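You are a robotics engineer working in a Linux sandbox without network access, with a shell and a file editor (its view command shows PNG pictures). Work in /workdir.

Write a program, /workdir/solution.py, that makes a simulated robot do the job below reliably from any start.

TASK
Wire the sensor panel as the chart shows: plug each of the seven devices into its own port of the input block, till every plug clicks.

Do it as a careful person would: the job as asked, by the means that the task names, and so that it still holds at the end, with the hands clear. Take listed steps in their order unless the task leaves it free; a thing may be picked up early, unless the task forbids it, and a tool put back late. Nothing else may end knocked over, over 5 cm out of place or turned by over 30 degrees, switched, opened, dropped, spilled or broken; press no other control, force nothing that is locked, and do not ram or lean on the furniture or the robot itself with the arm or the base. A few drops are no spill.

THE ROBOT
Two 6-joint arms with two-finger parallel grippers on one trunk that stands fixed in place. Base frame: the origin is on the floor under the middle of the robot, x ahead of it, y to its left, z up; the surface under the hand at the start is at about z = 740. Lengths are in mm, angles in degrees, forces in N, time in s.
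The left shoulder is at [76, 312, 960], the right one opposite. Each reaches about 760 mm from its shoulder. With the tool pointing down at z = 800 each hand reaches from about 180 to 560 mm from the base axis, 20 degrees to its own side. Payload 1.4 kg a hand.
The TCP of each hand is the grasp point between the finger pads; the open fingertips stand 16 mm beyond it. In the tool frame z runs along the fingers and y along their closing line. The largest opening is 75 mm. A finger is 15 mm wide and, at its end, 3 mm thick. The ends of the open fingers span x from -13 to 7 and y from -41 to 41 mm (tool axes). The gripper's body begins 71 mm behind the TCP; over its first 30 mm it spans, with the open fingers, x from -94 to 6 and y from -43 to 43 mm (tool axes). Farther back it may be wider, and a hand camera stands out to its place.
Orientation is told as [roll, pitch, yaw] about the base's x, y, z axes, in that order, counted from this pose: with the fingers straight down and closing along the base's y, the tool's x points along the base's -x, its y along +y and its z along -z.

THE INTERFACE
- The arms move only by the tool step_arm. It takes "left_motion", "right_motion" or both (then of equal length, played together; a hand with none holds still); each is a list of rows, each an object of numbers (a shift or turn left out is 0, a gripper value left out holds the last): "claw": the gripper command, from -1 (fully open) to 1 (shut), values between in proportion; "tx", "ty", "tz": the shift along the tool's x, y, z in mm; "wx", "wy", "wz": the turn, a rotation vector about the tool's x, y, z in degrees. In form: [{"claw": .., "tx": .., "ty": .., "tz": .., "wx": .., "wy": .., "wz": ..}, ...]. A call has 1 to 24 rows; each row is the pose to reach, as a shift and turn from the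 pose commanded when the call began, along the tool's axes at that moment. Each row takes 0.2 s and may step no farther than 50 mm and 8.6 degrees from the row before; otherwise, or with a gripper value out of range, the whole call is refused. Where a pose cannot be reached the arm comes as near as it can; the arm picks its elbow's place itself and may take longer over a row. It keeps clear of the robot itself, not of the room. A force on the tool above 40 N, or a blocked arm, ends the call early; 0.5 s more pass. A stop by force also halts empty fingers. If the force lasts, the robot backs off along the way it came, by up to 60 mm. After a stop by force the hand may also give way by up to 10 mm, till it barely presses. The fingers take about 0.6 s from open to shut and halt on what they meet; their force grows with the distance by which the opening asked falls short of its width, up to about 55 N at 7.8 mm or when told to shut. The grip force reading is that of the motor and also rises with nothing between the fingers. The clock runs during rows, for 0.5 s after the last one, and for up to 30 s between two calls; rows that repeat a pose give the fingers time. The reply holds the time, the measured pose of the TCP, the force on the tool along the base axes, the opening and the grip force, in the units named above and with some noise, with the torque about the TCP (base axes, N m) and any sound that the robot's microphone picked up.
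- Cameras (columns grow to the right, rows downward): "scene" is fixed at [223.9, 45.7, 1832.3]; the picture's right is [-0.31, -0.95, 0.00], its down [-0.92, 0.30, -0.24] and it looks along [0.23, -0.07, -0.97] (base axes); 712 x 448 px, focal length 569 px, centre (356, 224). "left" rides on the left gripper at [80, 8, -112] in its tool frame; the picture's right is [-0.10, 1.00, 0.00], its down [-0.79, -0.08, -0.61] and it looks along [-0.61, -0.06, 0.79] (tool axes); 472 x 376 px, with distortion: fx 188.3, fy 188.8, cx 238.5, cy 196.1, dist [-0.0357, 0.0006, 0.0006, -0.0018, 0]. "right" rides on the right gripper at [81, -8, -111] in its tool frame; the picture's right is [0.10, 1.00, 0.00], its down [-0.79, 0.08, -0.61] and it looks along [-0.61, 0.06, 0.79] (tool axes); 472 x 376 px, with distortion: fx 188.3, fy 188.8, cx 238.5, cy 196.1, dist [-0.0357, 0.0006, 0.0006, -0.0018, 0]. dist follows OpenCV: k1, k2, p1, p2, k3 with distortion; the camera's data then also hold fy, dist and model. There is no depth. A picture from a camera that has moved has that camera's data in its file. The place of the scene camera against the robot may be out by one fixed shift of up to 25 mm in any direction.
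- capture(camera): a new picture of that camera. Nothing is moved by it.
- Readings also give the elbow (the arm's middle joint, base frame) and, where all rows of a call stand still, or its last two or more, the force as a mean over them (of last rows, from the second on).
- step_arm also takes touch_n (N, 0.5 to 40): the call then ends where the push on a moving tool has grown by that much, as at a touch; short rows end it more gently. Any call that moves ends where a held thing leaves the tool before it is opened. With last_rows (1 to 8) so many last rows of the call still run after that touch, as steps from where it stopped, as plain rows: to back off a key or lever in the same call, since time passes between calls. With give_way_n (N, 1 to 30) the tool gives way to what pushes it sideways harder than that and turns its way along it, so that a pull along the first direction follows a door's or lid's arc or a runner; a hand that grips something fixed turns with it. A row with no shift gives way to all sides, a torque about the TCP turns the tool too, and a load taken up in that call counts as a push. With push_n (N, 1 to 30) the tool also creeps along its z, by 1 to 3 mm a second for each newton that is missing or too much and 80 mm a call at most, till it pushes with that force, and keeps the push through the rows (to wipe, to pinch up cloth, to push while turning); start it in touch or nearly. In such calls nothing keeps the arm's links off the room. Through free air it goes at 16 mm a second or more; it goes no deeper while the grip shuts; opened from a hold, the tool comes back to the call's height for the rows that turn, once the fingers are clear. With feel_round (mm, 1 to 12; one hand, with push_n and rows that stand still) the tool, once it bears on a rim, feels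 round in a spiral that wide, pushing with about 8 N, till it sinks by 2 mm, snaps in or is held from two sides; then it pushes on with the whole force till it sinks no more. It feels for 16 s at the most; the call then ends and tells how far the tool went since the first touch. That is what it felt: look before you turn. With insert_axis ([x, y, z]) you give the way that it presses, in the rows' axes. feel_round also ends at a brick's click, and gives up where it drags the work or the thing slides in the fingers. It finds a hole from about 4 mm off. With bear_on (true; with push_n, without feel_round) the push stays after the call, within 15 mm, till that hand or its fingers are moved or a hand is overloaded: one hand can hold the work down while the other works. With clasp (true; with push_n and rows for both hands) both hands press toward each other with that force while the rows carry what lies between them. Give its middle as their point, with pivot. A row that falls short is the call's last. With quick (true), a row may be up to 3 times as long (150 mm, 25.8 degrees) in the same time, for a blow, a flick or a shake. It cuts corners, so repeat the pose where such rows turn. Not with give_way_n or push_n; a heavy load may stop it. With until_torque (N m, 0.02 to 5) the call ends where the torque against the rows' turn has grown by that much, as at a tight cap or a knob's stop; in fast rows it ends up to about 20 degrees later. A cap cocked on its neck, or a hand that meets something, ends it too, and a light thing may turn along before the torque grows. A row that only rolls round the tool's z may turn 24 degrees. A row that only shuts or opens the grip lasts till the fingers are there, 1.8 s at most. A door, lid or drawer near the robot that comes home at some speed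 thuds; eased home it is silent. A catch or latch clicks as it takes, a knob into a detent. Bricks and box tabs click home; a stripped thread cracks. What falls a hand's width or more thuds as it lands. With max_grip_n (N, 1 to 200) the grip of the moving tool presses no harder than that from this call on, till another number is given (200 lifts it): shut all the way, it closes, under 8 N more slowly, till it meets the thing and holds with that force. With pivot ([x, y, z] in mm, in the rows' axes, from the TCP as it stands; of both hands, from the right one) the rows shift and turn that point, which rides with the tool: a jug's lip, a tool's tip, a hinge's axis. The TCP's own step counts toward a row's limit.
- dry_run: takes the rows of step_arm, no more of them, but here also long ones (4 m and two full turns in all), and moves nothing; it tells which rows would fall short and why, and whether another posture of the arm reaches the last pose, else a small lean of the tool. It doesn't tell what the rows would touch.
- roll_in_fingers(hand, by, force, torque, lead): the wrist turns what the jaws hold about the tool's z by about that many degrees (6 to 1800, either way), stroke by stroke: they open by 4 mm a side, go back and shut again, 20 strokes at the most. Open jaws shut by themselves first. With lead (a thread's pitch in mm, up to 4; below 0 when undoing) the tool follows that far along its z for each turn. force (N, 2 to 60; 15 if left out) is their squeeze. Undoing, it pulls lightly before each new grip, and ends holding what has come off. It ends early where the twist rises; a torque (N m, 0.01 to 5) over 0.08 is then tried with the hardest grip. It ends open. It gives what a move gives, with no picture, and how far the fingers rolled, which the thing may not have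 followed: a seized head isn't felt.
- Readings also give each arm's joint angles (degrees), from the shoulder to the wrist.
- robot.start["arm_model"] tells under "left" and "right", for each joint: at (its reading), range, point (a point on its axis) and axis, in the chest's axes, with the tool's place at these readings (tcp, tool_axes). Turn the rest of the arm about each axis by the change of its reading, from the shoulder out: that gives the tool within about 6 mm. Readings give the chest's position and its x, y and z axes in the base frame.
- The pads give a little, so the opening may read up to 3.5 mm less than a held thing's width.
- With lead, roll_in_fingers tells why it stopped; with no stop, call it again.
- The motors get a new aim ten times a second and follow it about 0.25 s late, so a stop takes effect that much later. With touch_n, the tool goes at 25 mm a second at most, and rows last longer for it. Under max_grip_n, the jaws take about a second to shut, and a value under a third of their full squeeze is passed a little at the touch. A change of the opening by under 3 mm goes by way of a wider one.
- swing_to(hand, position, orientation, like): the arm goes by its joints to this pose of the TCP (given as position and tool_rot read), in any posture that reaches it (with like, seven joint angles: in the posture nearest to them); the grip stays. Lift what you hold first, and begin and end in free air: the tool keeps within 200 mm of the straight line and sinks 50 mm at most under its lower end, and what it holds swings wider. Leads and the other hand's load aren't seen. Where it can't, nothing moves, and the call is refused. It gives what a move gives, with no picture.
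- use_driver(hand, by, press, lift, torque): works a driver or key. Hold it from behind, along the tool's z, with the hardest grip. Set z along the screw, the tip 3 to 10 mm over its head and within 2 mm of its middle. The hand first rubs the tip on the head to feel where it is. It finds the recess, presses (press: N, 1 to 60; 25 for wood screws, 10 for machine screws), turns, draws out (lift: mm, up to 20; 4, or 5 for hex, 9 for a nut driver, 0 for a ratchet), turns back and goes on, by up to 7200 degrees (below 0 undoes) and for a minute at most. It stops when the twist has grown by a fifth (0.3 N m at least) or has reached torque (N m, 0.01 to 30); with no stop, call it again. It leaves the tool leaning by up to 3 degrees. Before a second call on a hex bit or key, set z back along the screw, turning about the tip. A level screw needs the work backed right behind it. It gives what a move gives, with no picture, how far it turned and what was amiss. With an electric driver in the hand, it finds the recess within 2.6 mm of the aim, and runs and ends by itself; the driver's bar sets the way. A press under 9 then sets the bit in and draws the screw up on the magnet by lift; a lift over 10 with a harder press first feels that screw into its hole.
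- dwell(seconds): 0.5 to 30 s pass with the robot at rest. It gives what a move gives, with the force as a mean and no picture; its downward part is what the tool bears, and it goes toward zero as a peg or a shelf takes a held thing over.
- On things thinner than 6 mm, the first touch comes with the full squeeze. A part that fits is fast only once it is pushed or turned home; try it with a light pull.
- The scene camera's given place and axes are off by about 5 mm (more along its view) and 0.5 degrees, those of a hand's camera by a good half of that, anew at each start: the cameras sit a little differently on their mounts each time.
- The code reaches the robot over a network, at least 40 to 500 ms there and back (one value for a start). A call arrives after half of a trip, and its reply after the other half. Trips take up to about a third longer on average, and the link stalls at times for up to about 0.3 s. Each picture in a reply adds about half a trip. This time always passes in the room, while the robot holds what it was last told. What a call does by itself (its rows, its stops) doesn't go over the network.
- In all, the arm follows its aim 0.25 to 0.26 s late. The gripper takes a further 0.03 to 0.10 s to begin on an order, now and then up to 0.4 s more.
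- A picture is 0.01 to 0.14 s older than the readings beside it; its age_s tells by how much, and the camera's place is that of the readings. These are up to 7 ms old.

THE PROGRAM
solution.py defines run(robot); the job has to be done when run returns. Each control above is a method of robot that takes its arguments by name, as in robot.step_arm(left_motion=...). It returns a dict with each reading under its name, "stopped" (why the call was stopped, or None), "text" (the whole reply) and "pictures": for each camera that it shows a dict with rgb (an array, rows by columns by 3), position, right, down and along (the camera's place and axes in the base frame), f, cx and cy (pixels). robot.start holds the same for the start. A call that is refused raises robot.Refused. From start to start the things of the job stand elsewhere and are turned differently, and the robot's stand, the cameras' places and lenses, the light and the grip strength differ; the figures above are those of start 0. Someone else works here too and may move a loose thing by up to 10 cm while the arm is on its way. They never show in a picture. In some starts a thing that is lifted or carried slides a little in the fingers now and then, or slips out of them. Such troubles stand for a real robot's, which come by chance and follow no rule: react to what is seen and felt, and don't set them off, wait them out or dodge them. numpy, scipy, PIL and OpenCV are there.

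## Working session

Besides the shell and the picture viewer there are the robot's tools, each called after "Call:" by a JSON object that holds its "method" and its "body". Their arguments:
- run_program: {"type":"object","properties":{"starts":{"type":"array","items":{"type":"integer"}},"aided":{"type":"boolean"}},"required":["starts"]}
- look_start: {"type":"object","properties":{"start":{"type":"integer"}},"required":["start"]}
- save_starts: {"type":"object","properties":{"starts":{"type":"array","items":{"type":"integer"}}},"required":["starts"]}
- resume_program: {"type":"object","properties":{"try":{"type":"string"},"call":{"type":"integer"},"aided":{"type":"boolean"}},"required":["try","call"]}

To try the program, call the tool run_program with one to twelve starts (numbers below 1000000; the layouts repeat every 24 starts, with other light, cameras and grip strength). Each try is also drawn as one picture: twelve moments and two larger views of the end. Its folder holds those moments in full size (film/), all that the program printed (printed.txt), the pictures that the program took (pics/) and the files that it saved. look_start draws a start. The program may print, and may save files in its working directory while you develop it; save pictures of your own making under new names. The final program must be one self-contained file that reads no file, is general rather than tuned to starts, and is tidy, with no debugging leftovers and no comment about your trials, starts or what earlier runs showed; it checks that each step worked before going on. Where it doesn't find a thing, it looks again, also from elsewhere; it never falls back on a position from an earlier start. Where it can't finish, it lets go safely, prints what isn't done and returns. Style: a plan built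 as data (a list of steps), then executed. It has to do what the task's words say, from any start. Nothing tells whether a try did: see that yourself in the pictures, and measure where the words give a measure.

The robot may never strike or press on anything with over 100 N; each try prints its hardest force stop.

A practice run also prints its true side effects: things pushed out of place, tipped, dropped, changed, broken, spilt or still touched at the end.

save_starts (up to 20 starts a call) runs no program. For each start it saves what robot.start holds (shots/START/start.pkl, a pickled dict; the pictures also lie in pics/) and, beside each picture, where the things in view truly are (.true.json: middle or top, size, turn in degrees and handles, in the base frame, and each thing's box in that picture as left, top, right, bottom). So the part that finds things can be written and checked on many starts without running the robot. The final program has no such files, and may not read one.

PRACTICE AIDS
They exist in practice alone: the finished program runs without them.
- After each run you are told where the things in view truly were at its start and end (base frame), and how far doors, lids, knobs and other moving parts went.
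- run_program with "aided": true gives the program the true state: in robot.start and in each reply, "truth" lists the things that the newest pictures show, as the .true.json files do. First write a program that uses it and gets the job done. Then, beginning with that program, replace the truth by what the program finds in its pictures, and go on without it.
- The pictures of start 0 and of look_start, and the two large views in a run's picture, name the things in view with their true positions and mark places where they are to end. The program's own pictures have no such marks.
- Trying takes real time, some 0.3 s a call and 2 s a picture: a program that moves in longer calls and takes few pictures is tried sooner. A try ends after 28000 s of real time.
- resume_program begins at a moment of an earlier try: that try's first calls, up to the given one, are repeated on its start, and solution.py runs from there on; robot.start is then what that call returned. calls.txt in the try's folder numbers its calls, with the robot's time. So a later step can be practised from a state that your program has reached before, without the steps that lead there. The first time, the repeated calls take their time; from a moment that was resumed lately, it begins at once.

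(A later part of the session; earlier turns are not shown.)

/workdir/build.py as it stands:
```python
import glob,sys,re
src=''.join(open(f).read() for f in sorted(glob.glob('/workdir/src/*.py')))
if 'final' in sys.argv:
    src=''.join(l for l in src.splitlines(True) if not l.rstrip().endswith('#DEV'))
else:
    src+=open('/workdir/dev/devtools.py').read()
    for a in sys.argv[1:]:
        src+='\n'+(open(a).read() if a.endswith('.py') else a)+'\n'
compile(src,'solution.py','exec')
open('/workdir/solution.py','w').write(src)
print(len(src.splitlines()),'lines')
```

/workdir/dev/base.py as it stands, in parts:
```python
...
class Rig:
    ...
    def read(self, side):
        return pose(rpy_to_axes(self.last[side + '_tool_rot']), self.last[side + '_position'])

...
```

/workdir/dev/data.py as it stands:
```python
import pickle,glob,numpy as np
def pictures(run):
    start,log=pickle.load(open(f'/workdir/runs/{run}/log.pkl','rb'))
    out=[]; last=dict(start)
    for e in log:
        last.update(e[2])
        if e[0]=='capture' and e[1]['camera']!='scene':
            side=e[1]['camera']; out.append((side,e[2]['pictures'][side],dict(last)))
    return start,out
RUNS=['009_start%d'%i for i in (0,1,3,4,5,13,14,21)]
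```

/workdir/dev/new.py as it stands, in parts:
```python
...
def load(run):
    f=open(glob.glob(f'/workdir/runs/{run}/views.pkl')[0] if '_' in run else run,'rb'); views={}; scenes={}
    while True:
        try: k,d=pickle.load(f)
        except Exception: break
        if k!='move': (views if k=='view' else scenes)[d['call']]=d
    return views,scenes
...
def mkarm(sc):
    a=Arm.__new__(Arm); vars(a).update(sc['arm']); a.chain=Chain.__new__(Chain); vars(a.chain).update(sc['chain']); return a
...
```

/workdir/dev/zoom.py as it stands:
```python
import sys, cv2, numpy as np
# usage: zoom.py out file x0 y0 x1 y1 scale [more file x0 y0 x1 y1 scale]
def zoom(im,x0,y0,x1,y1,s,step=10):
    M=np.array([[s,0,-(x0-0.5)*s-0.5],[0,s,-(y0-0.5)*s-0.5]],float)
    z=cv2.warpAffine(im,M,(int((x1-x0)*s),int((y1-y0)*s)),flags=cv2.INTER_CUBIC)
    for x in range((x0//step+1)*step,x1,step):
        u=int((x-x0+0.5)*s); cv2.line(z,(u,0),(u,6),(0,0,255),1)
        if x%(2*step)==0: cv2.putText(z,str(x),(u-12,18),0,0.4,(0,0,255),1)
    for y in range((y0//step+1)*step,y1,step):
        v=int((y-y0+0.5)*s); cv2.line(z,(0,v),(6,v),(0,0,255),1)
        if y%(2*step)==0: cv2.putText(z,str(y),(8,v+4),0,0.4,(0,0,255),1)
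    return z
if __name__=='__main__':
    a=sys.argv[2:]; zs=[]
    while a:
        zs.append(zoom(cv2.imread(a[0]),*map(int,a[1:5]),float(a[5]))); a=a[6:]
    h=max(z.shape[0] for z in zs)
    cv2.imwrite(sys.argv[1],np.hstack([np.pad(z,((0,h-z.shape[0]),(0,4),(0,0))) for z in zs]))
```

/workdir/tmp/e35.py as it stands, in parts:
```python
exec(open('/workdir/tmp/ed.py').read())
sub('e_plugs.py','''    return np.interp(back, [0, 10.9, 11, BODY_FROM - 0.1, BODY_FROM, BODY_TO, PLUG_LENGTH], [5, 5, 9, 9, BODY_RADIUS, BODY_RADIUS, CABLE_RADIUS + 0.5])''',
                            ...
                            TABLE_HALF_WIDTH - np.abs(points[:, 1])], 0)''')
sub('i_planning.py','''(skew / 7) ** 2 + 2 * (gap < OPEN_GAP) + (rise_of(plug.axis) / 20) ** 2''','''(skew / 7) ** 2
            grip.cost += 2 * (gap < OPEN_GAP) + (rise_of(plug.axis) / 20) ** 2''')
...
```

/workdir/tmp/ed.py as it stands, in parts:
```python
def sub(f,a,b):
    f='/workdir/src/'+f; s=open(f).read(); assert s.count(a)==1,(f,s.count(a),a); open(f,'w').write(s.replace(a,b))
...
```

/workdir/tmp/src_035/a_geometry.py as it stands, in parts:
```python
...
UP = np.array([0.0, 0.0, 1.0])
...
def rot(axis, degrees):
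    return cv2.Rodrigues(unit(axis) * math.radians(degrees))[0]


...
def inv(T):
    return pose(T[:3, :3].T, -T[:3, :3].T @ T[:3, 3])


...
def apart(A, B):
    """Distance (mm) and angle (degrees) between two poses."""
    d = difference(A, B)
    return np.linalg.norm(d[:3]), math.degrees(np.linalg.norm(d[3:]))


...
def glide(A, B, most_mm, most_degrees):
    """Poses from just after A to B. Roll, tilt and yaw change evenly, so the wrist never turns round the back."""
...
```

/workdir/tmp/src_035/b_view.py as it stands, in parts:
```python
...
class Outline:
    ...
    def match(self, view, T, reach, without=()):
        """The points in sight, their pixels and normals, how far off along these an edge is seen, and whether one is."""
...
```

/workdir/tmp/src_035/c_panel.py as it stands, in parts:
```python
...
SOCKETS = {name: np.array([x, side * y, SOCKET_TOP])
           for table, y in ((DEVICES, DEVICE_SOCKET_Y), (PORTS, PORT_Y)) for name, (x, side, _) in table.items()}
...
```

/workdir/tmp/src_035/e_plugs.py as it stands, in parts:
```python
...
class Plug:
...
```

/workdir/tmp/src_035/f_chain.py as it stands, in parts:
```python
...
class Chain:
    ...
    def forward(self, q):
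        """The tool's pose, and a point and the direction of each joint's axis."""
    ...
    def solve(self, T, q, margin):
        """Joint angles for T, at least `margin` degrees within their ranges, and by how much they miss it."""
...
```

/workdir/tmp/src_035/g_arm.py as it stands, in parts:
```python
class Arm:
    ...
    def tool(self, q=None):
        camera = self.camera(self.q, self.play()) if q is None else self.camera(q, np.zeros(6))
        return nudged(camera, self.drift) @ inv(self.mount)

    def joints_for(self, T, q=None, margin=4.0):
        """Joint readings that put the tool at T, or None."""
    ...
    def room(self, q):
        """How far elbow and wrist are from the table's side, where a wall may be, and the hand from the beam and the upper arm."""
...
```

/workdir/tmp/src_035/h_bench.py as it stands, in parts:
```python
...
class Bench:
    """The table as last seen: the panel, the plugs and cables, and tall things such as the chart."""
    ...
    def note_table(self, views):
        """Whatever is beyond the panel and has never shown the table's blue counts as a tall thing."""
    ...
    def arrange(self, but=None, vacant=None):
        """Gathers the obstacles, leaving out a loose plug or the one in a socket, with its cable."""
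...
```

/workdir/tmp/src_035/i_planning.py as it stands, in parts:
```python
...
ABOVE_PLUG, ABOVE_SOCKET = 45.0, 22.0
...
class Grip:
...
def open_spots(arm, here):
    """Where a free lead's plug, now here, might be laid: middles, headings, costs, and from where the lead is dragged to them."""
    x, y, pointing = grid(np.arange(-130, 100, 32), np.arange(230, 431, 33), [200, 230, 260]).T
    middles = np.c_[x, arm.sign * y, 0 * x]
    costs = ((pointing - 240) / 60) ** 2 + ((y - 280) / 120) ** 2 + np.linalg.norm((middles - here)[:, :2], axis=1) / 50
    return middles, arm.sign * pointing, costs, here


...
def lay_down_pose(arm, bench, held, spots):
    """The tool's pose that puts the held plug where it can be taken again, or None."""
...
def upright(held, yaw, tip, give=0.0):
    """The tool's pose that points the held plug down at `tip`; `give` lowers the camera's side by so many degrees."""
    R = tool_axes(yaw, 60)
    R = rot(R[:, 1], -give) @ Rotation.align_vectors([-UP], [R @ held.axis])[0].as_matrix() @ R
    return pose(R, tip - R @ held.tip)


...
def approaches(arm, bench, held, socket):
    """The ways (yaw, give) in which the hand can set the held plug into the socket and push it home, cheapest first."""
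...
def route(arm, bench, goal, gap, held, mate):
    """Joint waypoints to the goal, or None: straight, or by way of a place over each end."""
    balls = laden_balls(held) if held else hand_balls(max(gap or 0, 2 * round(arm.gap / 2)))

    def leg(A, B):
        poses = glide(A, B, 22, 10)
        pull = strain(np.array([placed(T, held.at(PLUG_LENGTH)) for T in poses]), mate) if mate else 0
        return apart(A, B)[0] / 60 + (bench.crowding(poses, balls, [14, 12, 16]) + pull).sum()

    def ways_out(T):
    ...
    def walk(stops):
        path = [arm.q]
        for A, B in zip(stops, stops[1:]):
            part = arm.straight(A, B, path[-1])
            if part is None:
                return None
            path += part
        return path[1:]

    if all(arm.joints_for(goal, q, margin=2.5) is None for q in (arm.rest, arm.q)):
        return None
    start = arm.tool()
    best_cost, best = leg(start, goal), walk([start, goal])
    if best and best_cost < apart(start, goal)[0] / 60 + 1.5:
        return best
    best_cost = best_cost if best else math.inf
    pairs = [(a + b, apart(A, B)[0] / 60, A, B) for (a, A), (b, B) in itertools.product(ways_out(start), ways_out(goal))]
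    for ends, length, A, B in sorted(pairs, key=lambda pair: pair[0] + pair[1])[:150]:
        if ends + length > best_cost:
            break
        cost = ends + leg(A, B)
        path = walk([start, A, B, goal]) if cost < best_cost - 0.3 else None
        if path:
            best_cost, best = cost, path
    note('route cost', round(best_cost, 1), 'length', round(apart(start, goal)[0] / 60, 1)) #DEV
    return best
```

```bash
cd /workdir && cat src/f_chain.py src/d_hand.py; sed -n 1,98p src/a_geometry.py
```

```text
# ---------------------------------------------------------------- the arms

class Chain:
    """An arm's kinematics in the base frame."""

    JOINTS = [0, 1, 3, 4, 5, 6]

    def __init__(self, start, side):
        model, chest = start['arm_model'][side], np.array(start['chest position'])
        self.at = np.array(model['at'])[self.JOINTS]
        self.low, self.high = np.array(model['range'])[self.JOINTS].T
        self.point = np.array(model['point'])[self.JOINTS] + chest
        self.axis = unit(model['axis'])[self.JOINTS]
        self.tool = pose(squared_up(model['tool_axes']), model['tcp'] + chest)

    def forward(self, q):
        """The tool's pose, and a point and the direction of each joint's axis."""
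        R, p = np.eye(3), np.zeros(3)
        points, axes = [], []
        for axis, point, angle in zip(self.axis, self.point, np.radians(q - self.at)):
            points.append(R @ point + p)
            axes.append(R @ axis)
            turn = cv2.Rodrigues(axis * angle)[0]
            p, R = p + R @ (point - turn @ point), R @ turn
        return pose(R, p) @ self.tool, np.array(points), np.array(axes)

    def solve(self, T, q, margin):
        """Joint angles for T, at least `margin` degrees within their ranges, and by how much they miss it."""
        low, high = self.low + margin, self.high - margin
        low[2] += 5 * margin        # a stretched elbow positions poorly
        q = np.clip(q, low, high)
        for _ in range(25):
            (F, points, axes), before = self.forward(q), q
            error = np.r_[T[:3, 3] - F[:3, 3], 200 * cv2.Rodrigues(T[:3, :3] @ F[:3, :3].T)[0].ravel()]
            if np.linalg.norm(error) < 0.1:
                break
            J = np.vstack([np.cross(axes, F[:3, 3] - points).T, 200 * axes.T])
            step = np.degrees(np.linalg.solve(J.T @ J + 30 * np.eye(6), J.T @ error))
            q = np.clip(q + step / max(1, np.abs(step).max() / 25), low, high)
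            if np.abs(q - before).max() < 0.002:
                break
        return q, np.linalg.norm(error)


# ---------------------------------------------------------------- the hand's shape (tool frame)

PAD = np.array([0.0, 0.0, 11.0])        # the point between the pads that is put on a plug's axis
FINGER_Z = [-52, -40, -32, -25, -20, -12, -8, 0, 3, 13, 16]
FINGER_BACK = [-92, -48, -36, -31.8, -28.8, -24, -21.7, -16.5, -14.6, -5.2, -3]     # x of the slanted edge
FINGER_THICKNESS = [25, 19.2, 15.9, 12.9, 10.8, 7.4, 6.6, 5.1, 4.6, 2.8, 2.5]
FINGER_FRONT = 7.0      # x of the straight edge, on the camera's side


def hand_silhouette(gap):
    """Convex pieces of the gripper that its own camera sees."""
    def piece(outline, side=1, offset=0.0):
        return np.array([[FINGER_FRONT, side * (offset + y), z] for y, z in outline], float)
    pieces = [piece([(-37, -63), (37, -63), (38, -90), (20, -101), (20, -112), (-20, -112), (-20, -101), (-38, -90)])]
    for side in (-1, 1):
        pieces.append(np.vstack([piece([(0, 16), (3, 16), (7.4, -12), (0, -12)], side, gap / 2), [-25, side * gap / 2, -12]]))
        pieces.append(np.vstack([piece([(0, -12), (7.4, -12), (21, -42), (25, -62), (10, -80), (0, -80)], side, gap / 2),
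                                 [[-25, side * gap / 2, -12], [-60, side * gap / 2, -60]]]))
    return pieces


def finger_outline(gap):
    outline, faces = Outline(), ([1, 0, 0], [-1, 0, 0])
    for side in (-1, 1):
        def outer(z):
            return np.array([FINGER_FRONT, side * (gap / 2 + np.interp(z, FINGER_Z, FINGER_THICKNESS)), z])

        def inner(z):
            return np.array([np.interp(z, FINGER_Z, FINGER_BACK), side * gap / 2, z])

        for edge, out, lowest in ((outer, side, -39), (inner, -side, -31)):
            for z in np.arange(lowest, 13, 1.5):
                outline.add(edge(z), unit(edge(z + 0.3) - edge(z - 0.3)), [0, out, 0], 'light', -1, faces)
        for y in (0.3, 0.8, 1.3):
            outline.add([FINGER_FRONT, side * (gap / 2 + y), 14.6], [0, 1, 0], UP, 'light', -1, faces)
    return outline.finish()


@functools.lru_cache
def hand_balls(gap):
    """Balls (x, y, z, radius) that fill the fingers, the gripper's body, the wrist and the camera on its stalk."""
    balls = [[x, y, z, 12] for x, y, z in grid([-82, -57, -32, -6], [-31, -10, 10, 31], [-76, -95])]
    balls += [[-44, 0, -130, 35], [-44, 0, -167, 45], [-44, 0, -230, 45], [87, -6, -119, 15], [87, 6, -119, 15]]
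    balls += [[x, 0, -128, 10] for x in (5, 25, 45, 65)] + [[-94, y, -71, 0] for y in (-43, -21, 0, 21, 43)]
    for side, z in itertools.product((-1, 1), (16, 13, 8, 3, -4, -12, -22, -32, -42, -52)):
        back, thickness = np.interp(z, FINGER_Z, FINGER_BACK), np.interp(z, FINGER_Z, FINGER_THICKNESS)
        for x in np.linspace(back, FINGER_FRONT, 2 + int((FINGER_FRONT - back) / 12)):
            taper = np.interp(x, [back, FINGER_FRONT], [0.6 if z > -50 else 1, 1])
            balls += [[x, side * (gap / 2 + y), z, 0] for y in (0, thickness * taper)]
    return np.array(balls, float)


# ---------------------------------------------------------------- geometry

UP = np.array([0.0, 0.0, 1.0])
DOWN_POSE = np.diag([-1.0, 1.0, -1.0])


def unit(v):
    v = np.asarray(v, float)
    return v / (np.linalg.norm(v, axis=-1, keepdims=True) + 1e-12)


def rot(axis, degrees):
    return cv2.Rodrigues(unit(axis) * math.radians(degrees))[0]


def rotvec(R):
    return Rotation.from_matrix(R).as_rotvec()


def pose(R, p):
    T = np.eye(4)
    T[:3, :3], T[:3, 3] = R, p
    return T


def inv(T):
    return pose(T[:3, :3].T, -T[:3, :3].T @ T[:3, 3])


def placed(T, points):
    return np.asarray(points, float) @ T[:3, :3].T + T[:3, 3]


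def shifted(T, by):
    return pose(T[:3, :3], T[:3, 3] + by)


def nudged(T, d):
    """T shifted by d[:3] (mm) and turned about its own origin by d[3:] (radians), in the outer axes."""
    return pose(cv2.Rodrigues(np.asarray(d[3:], float))[0] @ T[:3, :3], T[:3, 3] + d[:3])


def difference(A, B):
    """The nudge that takes A to B."""
    return np.r_[B[:3, 3] - A[:3, 3], rotvec(B[:3, :3] @ A[:3, :3].T)]


def between(A, B, share):
    return nudged(A, share * difference(A, B))


def apart(A, B):
    """Distance (mm) and angle (degrees) between two poses."""
    d = difference(A, B)
    return np.linalg.norm(d[:3]), math.degrees(np.linalg.norm(d[3:]))


def squared_up(columns):
    u, _, vt = np.linalg.svd(np.array(columns, float).T)
    return u @ vt


def tool_axes(yaw, tilt):
    """At yaw 0 the hand's camera is on the robot's side of the fingers; a positive tilt lowers it."""
    return rot(UP, yaw) @ rot([0, 1, 0], -tilt) @ DOWN_POSE


def glide(A, B, most_mm, most_degrees):
    """Poses from just after A to B. Roll, tilt and yaw change evenly, so the wrist never turns round the back."""
    mm = apart(A, B)[0]
    a, b = Rotation.from_matrix([A[:3, :3] @ DOWN_POSE, B[:3, :3] @ DOWN_POSE]).as_euler('xyz', degrees=True)
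    count = max(1, math.ceil(max(mm / most_mm, np.linalg.norm(b - a) / most_degrees)))
    shares = np.arange(1, count + 1)[:, None] / count
    turns = Rotation.from_euler('xyz', a + shares * (b - a), degrees=True).as_matrix() @ DOWN_POSE
    return [pose(R, p) for R, p in zip(turns, A[:3, 3] + shares * (B[:3, 3] - A[:3, 3]))]


def heading(degrees, rise=0.0):
    a, b = np.broadcast_arrays(np.radians(degrees), np.radians(rise))
    return np.stack([np.cos(a) * np.cos(b), np.sin(a) * np.cos(b), np.sin(b)], -1)


def bearing_of(v):
    return math.degrees(math.atan2(v[1], v[0]))


def rise_of(v):
    return math.degrees(math.atan2(v[2], math.hypot(v[0], v[1])))


def grid(*ranges):
    return np.stack(np.meshgrid(*ranges, indexing='ij'), -1).reshape(-1, len(ranges)).astype(float)


def ramp(value, low, high):
    return np.clip((value - low) / (high - low), 0, 1)
```

```bash
cd /workdir && cat > tmp/r66.py <<'E'
exec(open('/workdir/dev/new.py').read())
views,scenes=load('035_start66')
sc=scenes[535]; arm=mkarm(sc)
bench=Bench(); bench.plugged=sc['plugged']; bench.arches=sc['arches']; bench.seen_bare=sc['bare']; bench.note_table([]); bench.arrange()
arm.q=np.array([11.,-42,132,50,90,1]); arm.trail=np.zeros(6); arm.gap=14.4; arm.drift=np.zeros(6)
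axis=rot([0,1,0],58)@UP
held=Plug('yellow',np.array([27.4,0,29.1]),axis)
print('low',arm.chain.low,'high',arm.chain.high)
print('start',arm.tool()[:3,3],'room',arm.room(arm.q))
ap=approaches(arm,bench,held,'BIN C'); print(ap[:6])
goal=upright(held,ap[0][0],SOCKETS['BIN C']+ABOVE_SOCKET*UP,ap[0][1])
qg=arm.joints_for(goal,arm.rest); print('goal q',qg,arm.room(qg))
q=arm.q
for T in glide(arm.tool(),goal,40,15):
    for allowed in (30,5,1):
        q,miss=arm.chain.solve(arm.chain.forward(q)[0]@inv(arm.tool(q))@T,q,2.5)
    print(T[:3,3],q,round(miss,2),round(arm.room(q),1))
print('joint line')
for s in np.linspace(0,1,11):
    q=arm.q+s*(qg-arm.q); print(arm.tool(q)[:3,3],round(arm.room(q),1))
E
python3 tmp/r66.py; for r in 029_start18 032_start42; do grep -n "route cost inf" -B8 runs/$r/trace.txt | grep -E "hang for|yaws|follow" | cut -c1-300 | tail -4; done
```

```text
low [-148.  -88.    2.  -88.    2. -118.] high [173. 118. 175.  88. 178. 118.]
start [-161.8   375.85  258.77] room 25.035668185346623
[(np.float64(-50.0), np.float64(0.0)), (np.float64(-55.0), np.float64(0.0)), (np.float64(-60.0), np.float64(0.0)), (np.float64(-45.0), np.float64(0.0)), (np.float64(-65.0), np.float64(0.0)), (np.float64(-70.0), np.float64(0.0))]
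goal q [ 42.77  13.59 147.98 -41.78  83.38  -2.53] 55.29572696156208
[-151.39  345.83  238.5 ] [ 19.36 -41.07 137.57  41.01  92.16   3.72] 0.05 8.2
[-140.98  315.81  218.22] [ 26.01 -38.36 142.52  30.87  93.39   4.99] 0.05 -3.9
[-130.57  285.79  197.94] [ 31.14 -33.72 146.7   19.5   93.66   5.06] 0.05 -6.1
[-120.17  255.77  177.67] [ 35.02 -27.05 149.9    7.03  93.03   4.26] 0.05 2.1
[-109.76  225.74  157.39] [ 37.93 -18.43 151.85  -6.16  91.59   2.88] 0.05 20.8
[-99.35 195.72 137.11] [ 40.07  -8.28 152.26 -19.31  89.44   1.18] 0.05 21.1
[-88.94 165.7  116.83] [ 41.64   2.67 150.98 -31.47  86.67  -0.67] 0.05 36.1
[-78.53 135.68  96.56] [ 42.77  13.61 147.97 -41.79  83.39  -2.53] 0.05 55.3
joint line
[-161.8   375.85  258.77] 25.0
[-132.75  355.47  248.08] 25.6
[-107.91  332.57  235.16] 24.8
[-87.63 307.8  220.36] 26.9
[-72.16 281.8  204.06] 31.8
[-61.59 255.25 186.65] 39.6
[-55.93 228.79 168.52] 50.2
[-55.07 203.06 150.07] 63.4
[-58.76 178.63 131.68] 62.2
[-66.72 156.03 113.73] 60.2
[-78.53 135.69  96.57] 55.3
683-#445 t930 c223 hang for [-104.  306.    8.] 4.0 radius 250.0 give -20 [ 11. -35. 110.  65.  90.   2.]
684-#446 t936 c223   follow 1 miss [ 0.81 -0.2  -0.27  0.25  0.59  0.11] way [-1. -1. -1. -1. -1. -1.] sag [-0.06  0.11 -0.09 -0.34 -0.17  0.03] stick [0.7 1.  1.  1.4 1.  1. ] q [ 10. -35. 111.  65.  89.   2.] F [-0.2, -1.9, -4.4]
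686-#448 t940 c223   follow 1 miss [ 0.16 -0.33  0.01 -0.24  0.09  0.22] way [ 1. -1.  1. -1.  1.  0.] sag [ 0.32  0.01 -0.2  -0.19  0.11  0.07] stick [0.6 1.  1.  1.3 1.  1. ] q [ 11. -41. 131.  51.  90.   2.] F [3.3, 0.3, 3.9]
688-#449 t940 c226 yaws [(-50, 0, 0.2), (-55, 0, 0.3), (-60, 0, 0.4), (-45, 0, 0.5), (-65, 0, 0.6), (-70, 0, 0.7)]
648-#456 t1140 c177 hang for [-104.  306.    8.] 4.0 radius 250.0 give -20 [ 11. -36. 112.  64.  90.   2.]
649-#457 t1147 c178   follow 1 miss [ 0.04  0.16  0.02 -0.61 -0.11 -0.03] way [-1. -1. -1. -1. -1. -1.] sag [-0.12 -0.2   0.01  0.01 -0.1  -0.12] stick [0.7 1.  0.9 1.2 1.  1.1] q [ 11. -36. 112.  65.  90.   2.] F [-0.5, -2.1, -3.6]
650-#458 t1151 c178   follow 1 miss [-0.47 -0.23 -0.11 -0.3  -0.12 -0.05] way [-0. -1.  1. -1. -0. -0.] sag [-0.09 -0.11  0.02 -0.27 -0.14 -0.12] stick [0.7 1.  0.9 1.2 1.  1.1] q [ 11. -42. 132.  51.  90.   2.] F [3.2, 2.8, 3.4]
651-#458 t1151 c180 yaws [(-50, 0, 0.2), (-55, 0, 0.3), (-60, 0, 0.4), (-65, 0, 0.6), (-70, 0, 0.7), (-45, 0, 0.8)]
```

```bash
cd /workdir && cat > tmp/w4.py <<'E'
import re,glob,ast
DEV=['NETWORK','SUPPLY','BIN A','BIN B','BIN C','NEST','VACUUM']
for f in sorted(glob.glob('/workdir/runs/03[1235]_*/trace.txt')):
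    L=open(f).read().split('\n'); hung=False; sb=None; place=None; before=None
    for l in L:
        m=re.match(r'#(\d+) t\d+ c\d+ +(.*)',l)
        if not m: continue
        c,t=int(m[1]),m[2]
        if t.startswith('=== STEP ['): hung=False; sb=None; place=None
        if t.startswith('hang for'): hung=True
        if t.startswith('SETBACK'): sb=t[8:]
        if t.startswith('place') and sb: place=(c,t)
        if t.startswith('survey'):
            s=ast.literal_eval(t[7:t.index(']')+1])
            if place and any(sb.startswith(d+' ') for d in DEV):
                new=[p[1:2]+p[3:5] for p in s if not any(abs(p[3]-o[3])+abs(p[4]-o[4])<12 for o in before)]
                print(f.split('/')[-2],place[0],'hung' if hung else 'low ',sb[:44].ljust(44),place[1][6:],new)
            place=None; before=s
E
python3 tmp/w4.py
```

```text
031_start24 483 hung BIN A the plug has moved in the fingers      [-131.  262.    8.] -130 4.0 [('y', -132, 249), ('y', -133, 287), ('y', -68, 251), ('y', -84, 289)]
031_start24 711 hung NEST the plug does not go in                 [  -2. -295.    8.] 100 4.1 [('y', -95, -273), ('y', -12, -297)]
031_start24 778 hung NEST the plug does not go in                 [ -98. -295.    8.] 100 4.1 [('y', -98, -292), ('y', -184, -297), ('y', -21, 38)]
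031_start25 43 low  NETWORK the grip is not fit for a socket     [-35. 361.   8.] -130 5.1 [('g', 68, 375), ('g', -26, 362)]
031_start26 142 low  SUPPLY the grip is not fit for a socket      [-131. -361.    8.] 130 4.5 [('b', -162, -338), ('b', 99, -233), ('b', 18, -197), ('b', 17, -189), ('y', 0, -218), ('y', 43, -228)]
031_start27 418 hung BIN C the plug has moved in the fingers      [-131.  262.    8.] -130 4.0 [('y', -165, 274), ('y', -135, 269)]
031_start27 441 low  BIN C the grip is not fit for a socket       [-131.  328.    8.] -130 4.4 [('y', -116, 356)]
031_start28 121 hung SUPPLY the plug has moved in the fingers     [ -66. -295.    8.] 100 4.4 [('b', -63, -296), ('b', -54, -245), ('b', -1, -166), ('y', -5, -218), ('y', 32, -219)]
031_start28 430 hung VACUUM the plug does not go in               [  -3. -328.    8.] 130 4.2 [('y', -1, -328), ('y', -81, -299)]
031_start29 221 hung BIN B the plug has moved in the fingers      [-98. 295.   8.] -100 4.1 [('y', -130, 327), ('y', -106, 294)]
031_start29 275 hung BIN B the plug does not go in                [-131.  229.    8.] -130 4.9 [('y', -134, 225), ('y', 38, 208), ('y', 5, 247)]
031_start31 127 low  SUPPLY the grip is not fit for a socket      [ -66. -361.    8.] 100 4.7 [('b', 8, -350), ('b', -68, -351), ('y', -1, -217), ('y', 41, -231)]
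031_start32 131 low  SUPPLY the grip is not fit for a socket      [ -34. -328.    8.] 100 5.4 [('b', 149, -268), ('b', -45, -305), ('y', 36, -218), ('y', -10, -218)]
031_start33 623 hung NEST the plug does not go in                 [  -2. -295.    8.] 100 4.1 [('y', 0, -287), ('y', 107, -84)]
031_start34 40 low  NETWORK the grip is not fit for a socket     [-131.  428.    8.] -160 6.0 [('g', 100, 298)]
031_start34 630 low  NEST the grip is not fit for a socket        [-131. -262.    8.] 130 4.0 [('y', -135, -261), ('y', -163, -225)]
032_start36 183 low  SUPPLY the grip is not fit for a socket      [ -67. -295.    8.] 130 9.3 [('b', -90, -277), ('b', 162, -213), ('b', -24, -289), ('y', -11, -218), ('y', 38, -218)]
032_start36 310 hung BIN B the plug has moved in the fingers      [ -3. 328.   8.] -130 8.4 [('y', 6, 331), ('y', 36, 318), ('y', -68, 217), ('y', -131, 196)]
032_start36 515 hung BIN A the plug does not go in                [-35. 263.   8.] -160 7.5 [('y', -42, 248), ('y', -11, 242), ('y', 137, 201)]
032_start36 613 low  BIN C the grip is not fit for a socket       [ -3. 295.   8.] -130 5.3 [('y', 20, 265), ('y', 0, 293), ('y', 30, 313)]
032_start36 636 low  BIN C the grip is not fit for a socket       [-67. 295.   8.] -130 6.2 [('y', -69, 296), ('y', -77, 326), ('y', -42, 331)]
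032_start37 160 hung SUPPLY the plug does not go in               [  -2. -361.    8.] 100 14.5 [('b', -21, -347), ('b', -108, -198), ('b', 298, -267), ('y', 0, -222), ('y', 38, -224)]
032_start38 121 low  SUPPLY the grip is not fit for a socket      [ -67. -262.    8.] 130 10.3 [('b', -70, -251), ('b', 184, -207), ('y', -3, -224), ('y', 36, -219)]
032_start41 562 low  NEST the grip is not fit for a socket        [ -35. -263.    8.] 160 5.1 [('y', -35, -268), ('y', 5, -209)]
032_start41 625 hung NEST the plug does not go in                 [-131. -262.    8.] 130 8.0 [('y', -127, -184), ('y', -126, -261)]
032_start42 458 hung BIN C the way to the socket is blocked       [-131.  361.    8.] -130 5.2 [('y', -159, 347), ('y', -128, 351)]
032_start43 644 hung NEST the plug does not go in                 [  -2. -295.    8.] 100 7.3 [('y', -90, -309), ('y', 6, -299)]
032_start44 416 hung BIN A the plug does not go in                [-34. 295.   8.] -100 7.6 [('y', -139, 236), ('y', -38, 299)]
032_start44 735 hung BIN A the plug does not go in                [-35. 263.   8.] -160 8.9 [('y', -25, 266), ('y', 70, 207)]
032_start46 119 low  SUPPLY the grip is not fit for a socket      [  30. -361.    8.] 100 13.2 [('b', 14, -294), ('b', 113, -220), ('y', 45, -223), ('y', -2, -218)]
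032_start46 586 hung BIN A the plug does not go in                [-131.  229.    8.] -130 8.5 [('y', -132, 224), ('y', -39, 285), ('y', -22, 234), ('y', -32, 259)]
032_start46 716 low  BIN C the grip is not fit for a socket       [-67. 295.   8.] -130 6.5 [('y', -81, 282), ('y', -59, 256), ('y', -58, 309)]
032_start46 827 hung NEST the plug has moved in the fingers       [ -35. -263.    8.] 160 7.2 [('y', -32, -262), ('y', 6, -309), ('y', 16, -263)]
032_start47 170 low  SUPPLY the grip is not fit for a socket      [ -98. -295.    8.] 100 9.2 [('b', -65, -319), ('b', -27, -291), ('b', 34, -219), ('y', 45, -229), ('y', 34, -205)]
032_start47 251 low  SUPPLY the grip is not fit for a socket      [  -2. -361.    8.] 100 5.8 [('b', -4, -357)]
033_start48 125 hung SUPPLY the plug has moved in the fingers     [ -34. -295.    8.] 100 0 [('b', -71, -281), ('b', -34, -295), ('y', 35, -218), ('y', -10, -218)]
033_start48 748 low  NEST no plug can be taken                    [-161. -181.    8.] -130 0 [('y', -162, -178)]
033_start49 43 low  NETWORK the grip is not fit for a socket     [-34. 361.   8.] -100 0 [('g', 73, 375), ('g', -36, 356), ('y', -3, 275)]
033_start49 501 low  BIN C the grip is not fit for a socket       [-131.  262.    8.] -130 0 [('y', -136, 264), ('y', -106, 215)]
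033_start50 113 low  SUPPLY the grip is not fit for a socket      [  30. -361.    8.] 100 0 [('b', 139, -205), ('b', 25, -355)]
033_start52 461 hung BIN C the plug has moved in the fingers      [-131.  262.    8.] -130 0 [('y', -129, 258), ('y', -96, 336)]
033_start53 133 hung SUPPLY the plug has moved in the fingers     [ -66. -295.    8.] 100 0 [('b', -43, -288), ('b', -66, -292), ('b', 12, -239), ('y', -178, -206), ('y', -130, -196), ('y', 3, -215), ('y', 11, -254)]
033_start53 484 low  NEST the grip is not fit for a socket        [  -2. -295.    8.] 100 0 [('y', 55, -252), ('y', 2, -295)]
033_start56 117 low  SUPPLY the grip is not fit for a socket      [ -34. -361.    8.] 100 0 [('b', 126, -283), ('b', -46, -344)]
033_start56 144 hung SUPPLY the plug has moved in the fingers     [ -34. -295.    8.] 100 0 [('b', -34, -303), ('b', -87, -253), ('b', -60, -232), ('y', -101, -218), ('y', 40, -230), ('y', -67, -218)]
033_start58 40 low  NETWORK the grip is not fit for a socket     [ -2. 328.   8.] -100 0 [('g', -5, 328), ('g', 120, 280)]
033_start58 521 low  NEST the grip is not fit for a socket        [-131. -262.    8.] 130 0 [('y', -163, -227), ('y', -134, -263)]
033_start59 66 low  NETWORK the grip is not fit for a socket     [ -2. 328.   8.] -100 0 [('g', -1, 328), ('g', 82, 325), ('y', -4, 218)]
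033_start59 429 hung BIN A the plug does not go in                [ -2. 295.   8.] -100 0 [('y', -8, 296), ('y', -56, 260)]
035_start60 126 low  SUPPLY the grip is not fit for a socket      [ -67. -295.    8.] 130 0 [('b', -77, -285), ('b', 160, -211), ('y', -9, -232), ('y', 37, -228)]
035_start60 381 low  BIN A the grip is not fit for a socket       [ -3. 295.   8.] -130 0 [('y', -132, 177), ('y', -122, 219), ('y', -18, 303), ('y', -82, 218)]
035_start61 576 hung BIN A the plug does not go in                [-131.  262.    8.] -130 0 [('y', -120, 263), ('y', -55, 281), ('y', -70, 233)]
035_start62 148 low  SUPPLY the grip is not fit for a socket      [ -34. -361.    8.] 100 0 [('y', 35, -218)]
035_start62 172 low  SUPPLY the grip is not fit for a socket      [ -66. -295.    8.] 100 0 [('b', -68, -292), ('b', -94, -274), ('y', -11, -236)]
035_start62 199 hung SUPPLY the plug has moved in the fingers     [ -67. -262.    8.] 130 0 [('b', -87, -281), ('b', -65, -261), ('b', 2, -277)]
035_start65 672 low  NEST the grip is not fit for a socket        [  -3. -295.    8.] 130 0 [('y', -35, -204), ('y', -58, -278)]
035_start66 549 hung BIN C the way to the socket is blocked       [-131.  361.    8.] -130 0 []
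035_start68 398 hung BIN A the plug does not go in                [-35. 263.   8.] -160 0 [('y', -35, 254), ('y', -16, 264)]
035_start68 433 hung BIN A the plug does not go in                [-131.  262.    8.] -130 0 [('y', -107, 227), ('y', -164, 274), ('y', -89, 269)]
035_start69 148 hung SUPPLY the plug has moved in the fingers     [ -35. -262.    8.] 130 0 [('b', 20, -291), ('b', -21, -265)]
035_start70 122 low  SUPPLY the grip is not fit for a socket      [  30. -361.    8.] 100 0 [('b', 153, -285), ('b', 20, -361)]
035_start70 180 hung SUPPLY the plug does not go in               [ -34. -295.    8.] 100 0 [('b', -86, -195), ('b', -39, -290), ('y', -1, -219), ('y', 46, -218)]
035_start70 315 hung BIN B the plug has moved in the fingers      [ -3. 295.   8.] -130 0 [('y', -4, 364), ('y', -8, 301), ('y', -115, 291)]
035_start70 516 hung BIN A the plug does not go in                [-99. 263.   8.] -160 0 [('y', -128, 248), ('y', -79, 259), ('y', -123, 297), ('y', -96, 243)]
035_start70 747 hung BIN C the plug does not go in                [-131.  262.    8.] -130 0 [('y', -93, 345), ('y', -116, 257), ('y', -106, 288)]
035_start71 111 low  SUPPLY the grip is not fit for a socket      [ -67. -263.    8.] 160 0 [('b', -75, -263), ('b', 147, -254), ('b', 29, -363)]
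```

```bash
cd /workdir && python3 - <<'E'
exec(open('/workdir/tmp/ed.py').read())
sub('i_planning.py', """    costs = ((pointing - 240) / 60) ** 2 + ((y - 280) / 120) ** 2 + np.linalg.norm((middles - here)[:, :2], axis=1) / 50
""", """    costs = ((pointing - 240) / 60) ** 2 + ((y - 280) / 120) ** 2 + np.linalg.norm((middles - here)[:, :2], axis=1) / 50
    costs += (np.minimum(x + 50, 0) / 35) ** 2      # the slack may push the other plug toward the table's near edge
""")
sub('i_planning.py', '''    """Joint waypoints to the goal, or None: straight, or by way of a place over each end."""''',
 '''    """Joint waypoints to the goal, or None: straight, by way of a place over each end, or in the bow that the joints make."""''')
sub('i_planning.py', """    if all(arm.joints_for(goal, q, margin=2.5) is None for q in (arm.rest, arm.q)):
        return None
    start = arm.tool()
""", """    postures = [q for q in (arm.joints_for(goal, near, margin=2.5) for near in (arm.rest, arm.q)) if q is not None]
    if not postures:
        return None
    start, halfway = arm.tool(), arm.tool((arm.q + postures[-1]) / 2)
""")
sub('i_planning.py', """    for ends, length, A, B in sorted(""", """    pairs.append((leg(start, halfway) + leg(halfway, goal), 0.0, halfway, halfway))
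    for ends, length, A, B in sorted(""")
E
cat >> tmp/r66.py <<'E'
def note(*a): print(*a)
t=time.time(); p=route(arm,bench,goal,None,held,None); print(time.time()-t)
for q in p: print(arm.tool(q)[:3,3],q,round(arm.room(q),1))
T=lay_down_pose(arm,bench,held,open_spots(arm,arm.tool()[:3,3]))
E
python3 tmp/r66.py | tail -20; sed -n '/^def route/,$p' src/i_planning.py
```

```text
[-61.59 255.25 186.65] 39.6
[-55.93 228.79 168.52] 50.2
[-55.07 203.06 150.07] 63.4
[-58.76 178.63 131.68] 62.2
[-66.72 156.03 113.73] 60.2
[-78.53 135.69  96.57] 55.3
route cost 5.4 length 5.0
0.5695698261260986
[-141.72  351.73  244.33] [ 16.42 -38.49 135.18  41.29  90.82   2.32] 18.3
[-121.68  327.6   229.9 ] [ 20.35 -33.84 137.67  32.11  90.74   2.46] 15.1
[-101.64  303.47  215.47] [ 23.22 -28.15 139.38  22.66  89.94   1.81] 18.2
[-81.6  279.35 201.05] [ 25.33 -21.53 140.19  13.21  88.56   0.67] 26.7
[-61.56 255.22 186.62] [ 26.89 -14.19 139.99   4.1   86.7   -0.77] 39.6
[-61.56 255.22 186.62] [ 26.89 -14.19 139.99   4.1   86.7   -0.77] 39.6
[-65.8  225.34 164.08] [ 31.55  -9.85 144.07  -6.89  86.47  -0.88] 46.8
[-70.04 195.45 141.56] [ 35.77  -3.57 146.89 -18.53  85.87  -1.23] 50.5
[-74.27 165.55 119.05] [ 39.51   4.42 148.25 -30.4   84.85  -1.8 ] 50.9
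[-78.51 135.66  96.53] [ 42.77  13.61 147.97 -41.8   83.39  -2.53] 55.3
best place cost 6.5
place [-67. 328.   8.] -130 0
def route(arm, bench, goal, gap, held, mate):
    """Joint waypoints to the goal, or None: straight, by way of a place over each end, or in the bow that the joints make."""
    balls = laden_balls(held) if held else hand_balls(max(gap or 0, 2 * round(arm.gap / 2)))

    def leg(A, B):
        poses = glide(A, B, 22, 10)
        pull = strain(np.array([placed(T, held.at(PLUG_LENGTH)) for T in poses]), mate) if mate else 0
        return apart(A, B)[0] / 60 + (bench.crowding(poses, balls, [14, 12, 16]) + pull).sum()

    def ways_out(T):
        back = unit(np.cross(UP, T[:3, 1]))
        places = [shifted(T, height * UP + aside) for height in (0, 40, 85, 130, 175) if T[2, 3] + height < 290 or not height
                  for aside in (np.zeros(3), 60 * back, [-70, 0, 0], [-140, 0, 0])]
        return [(leg(T, place), place) for place in places if arm.joints_for(place, arm.rest) is not None] or [(0, T)]

    def walk(stops):
        path = [arm.q]
        for A, B in zip(stops, stops[1:]):
            part = arm.straight(A, B, path[-1])
            if part is None:
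                return None
            path += part
        return path[1:]

    postures = [q for q in (arm.joints_for(goal, near, margin=2.5) for near in (arm.rest, arm.q)) if q is not None]
    if not postures:
        return None
    start, halfway = arm.tool(), arm.tool((arm.q + postures[-1]) / 2)
    best_cost, best = leg(start, goal), walk([start, goal])
    if best and best_cost < apart(start, goal)[0] / 60 + 1.5:
        return best
    best_cost = best_cost if best else math.inf
    pairs = [(a + b, apart(A, B)[0] / 60, A, B) for (a, A), (b, B) in itertools.product(ways_out(start), ways_out(goal))]
    pairs.append((leg(start, halfway) + leg(halfway, goal), 0.0, halfway, halfway))
    for ends, length, A, B in sorted(pairs, key=lambda pair: pair[0] + pair[1])[:150]:
        if ends + length > best_cost:
            break
        cost = ends + leg(A, B)
        path = walk([start, A, B, goal]) if cost < best_cost - 0.3 else None
        if path:
            best_cost, best = cost, path
    note('route cost', round(best_cost, 1), 'length', round(apart(start, goal)[0] / 60, 1)) #DEV
    return best
```

```bash
cd /workdir && python3 - <<'E'
exec(open('/workdir/tmp/ed.py').read())
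sub('i_planning.py', """    pairs.append((leg(start, halfway) + leg(halfway, goal), 0.0, halfway, halfway))
""", "")
sub('i_planning.py', """    start, halfway = arm.tool(), arm.tool((arm.q + postures[-1]) / 2)
    best_cost, best = leg(start, goal), walk([start, goal])
    if best and best_cost < apart(start, goal)[0] / 60 + 1.5:
""", """    start, halfway = arm.tool(), arm.tool((arm.q + postures[-1]) / 2)
    least_cost, best_cost, best = apart(start, goal)[0] / 60, leg(start, goal), walk([start, goal])
    if best and best_cost < least_cost + 1.5:
""")
sub('i_planning.py', """1)) #DEV
    return best""", """1)) #DEV
    if not best and leg(start, halfway) + leg(halfway, goal) < least_cost + 5:
        best = walk([start, halfway, goal])
    return best""")
sub('i_planning.py', "straight, by way of a place over each end, or in the bow that the joints make.", "straight, by way of a place over each end, or else in the bow that the joints make.")
E
python3 tmp/r66.py | tail -14; diff -r src tmp/src_035
```

```text
[-78.53 135.69  96.57] 55.3
route cost inf length 5.0
0.7905001640319824
[-141.72  351.73  244.33] [ 16.42 -38.49 135.18  41.29  90.82   2.32] 18.3
[-121.68  327.6   229.9 ] [ 20.35 -33.84 137.67  32.11  90.74   2.46] 15.1
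[-101.64  303.47  215.47] [ 23.22 -28.15 139.38  22.66  89.94   1.81] 18.2
[-81.6  279.35 201.05] [ 25.33 -21.53 140.19  13.21  88.56   0.67] 26.7
[-61.56 255.22 186.62] [ 26.89 -14.19 139.99   4.1   86.7   -0.77] 39.6
[-65.8  225.34 164.08] [ 31.55  -9.85 144.07  -6.89  86.47  -0.88] 46.8
[-70.04 195.45 141.56] [ 35.77  -3.57 146.89 -18.53  85.87  -1.23] 50.5
[-74.27 165.55 119.05] [ 39.51   4.42 148.25 -30.4   84.85  -1.8 ] 50.9
[-78.51 135.66  96.53] [ 42.77  13.61 147.97 -41.8   83.39  -2.53] 55.3
best place cost 6.5
place [-67. 328.   8.] -130 0
diff -r src/i_planning.py tmp/src_035/i_planning.py
132d131
<     costs += (np.minimum(x + 50, 0) / 35) ** 2      # the slack may push the other plug toward the table's near edge
253c252
<     """Joint waypoints to the goal, or None: straight, by way of a place over each end, or else in the bow that the joints make."""
---
>     """Joint waypoints to the goal, or None: straight, or by way of a place over each end."""
276,277c275
<     postures = [q for q in (arm.joints_for(goal, near, margin=2.5) for near in (arm.rest, arm.q)) if q is not None]
<     if not postures:
---
>     if all(arm.joints_for(goal, q, margin=2.5) is None for q in (arm.rest, arm.q)):
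279,281c277,279
<     start, halfway = arm.tool(), arm.tool((arm.q + postures[-1]) / 2)
<     least_cost, best_cost, best = apart(start, goal)[0] / 60, leg(start, goal), walk([start, goal])
<     if best and best_cost < least_cost + 1.5:
---
>     start = arm.tool()
>     best_cost, best = leg(start, goal), walk([start, goal])
>     if best and best_cost < apart(start, goal)[0] / 60 + 1.5:
293,294d290
<     if not best and leg(start, halfway) + leg(halfway, goal) < least_cost + 5:
<         best = walk([start, halfway, goal])
```

```bash
cd /workdir && grep -h "thud" runs/03[1235]_*/trace.txt | cut -c1-120; for f in runs/03[235]_*/trace.txt; do awk -v f=$f '/SETBACK/ && /(not fit|moved in|does not go in|socket is blocked)/ {s=$0; p=0; n=0; next} s && /place \[/ {p=1} s && /follow/ {n++} s && /survey/ { if(!p) print f, "NO PLACE", s; s=""}' $f; done | cut -c1-200; grep -h "stopped\|STOP" runs/035_*/trace.txt | cut -c1-260
```

```text
#156 t393 c70   call step_arm right F [1.0, 0.4, 1.8] gap 31.8  ['heard: thud, thud']
#326 t727 c125   call step_arm right F [1.0, 0.0, 3.6] gap 32.4  ['heard: thud']
#359 t801 c136   call step_arm right F [-7.7, -0.8, 1.3] gap 32.5  ['heard: thud']
#655 t1342 c244   call step_arm left F [13.2, 1.5, 1.7] gap 15.2  ['heard: thud']
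#626 t1582 c248   call step_arm left F [-8.1, 0.8, -1.8] gap 0.0  ['heard: thud', 'stopped in row 11 (left hand): the he
#554 t1145 c204   call step_arm left F [5.6, -3.4, 1.7] gap 32.3  ['heard: thud, thud']
runs/032_start44/trace.txt NO PLACE #475 t1034 c177 SETBACK 3 the grip is not fit for a socket
runs/032_start44/trace.txt NO PLACE #498 t1080 c188 SETBACK 3 the grip is not fit for a socket
runs/032_start44/trace.txt NO PLACE #522 t1124 c197 SETBACK 3 the grip is not fit for a socket
runs/032_start44/trace.txt NO PLACE #545 t1173 c210 SETBACK 3 the grip is not fit for a socket
runs/032_start44/trace.txt NO PLACE #605 t1296 c233 SETBACK 3 the grip is not fit for a socket
runs/032_start44/trace.txt NO PLACE #629 t1340 c241 SETBACK 3 the grip is not fit for a socket
runs/032_start44/trace.txt NO PLACE #655 t1386 c248 SETBACK 3 the grip is not fit for a socket
runs/032_start44/trace.txt NO PLACE #679 t1434 c259 SETBACK 3 the grip is not fit for a socket
#612 t1338 c231   call step_arm left F [-0.1, 0.8, 2.5] gap 13.9  ['stopped in row 10 (left hand): the arm was blocked; the commanded pose is now the measured one']
#342 t802 c131   call step_arm left F [-1.0, 1.6, 1.6] gap 14.3  ['stopped in row 10 (left hand): the arm was blocked; the commanded pose is now the measured one']
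#370 t803 c146   call step_arm left F [0.0, 1.0, 1.9] gap 14.3  ['stopped in row 10 (left hand): the arm was blocked; the commanded pose is now the measured one']
#382 t788 c143   call step_arm right F [0.1, -0.8, 3.1] gap 14.2  ['stopped in row 10 (right hand): the arm was blocked; the commanded pose is now the measured one']
#98 t237 c41   call step_arm left F [0.6, 0.0, 1.6] gap 14.1  ['stopped in row 17 (left hand): the arm was blocked; the commanded pose is now the measured one']
#103 t219 c35   call step_arm left F [-1.9, 1.1, 1.6] gap 14.2  ['stopped in row 10 (left hand): the arm was blocked; the commanded pose is now the measured one']
#121 t278 c51   call step_arm right F [-6.3, 0.9, -2.3] gap 0.0  ['stopped in row 11 (right hand): the held thing left the tool; the commanded pose is now the measured one']
#174 t436 c68   call step_arm right F [-3.1, -1.7, 3.2] gap 14.0  ['stopped in row 10 (right hand): the arm was blocked; the commanded pose is now the measured one']
```

```bash
cd /workdir && python3 build.py "CALL_LIMIT=1500" && python3 -m py_compile solution.py && cp -r src tmp/src_036
```

```text
2127 lines
```

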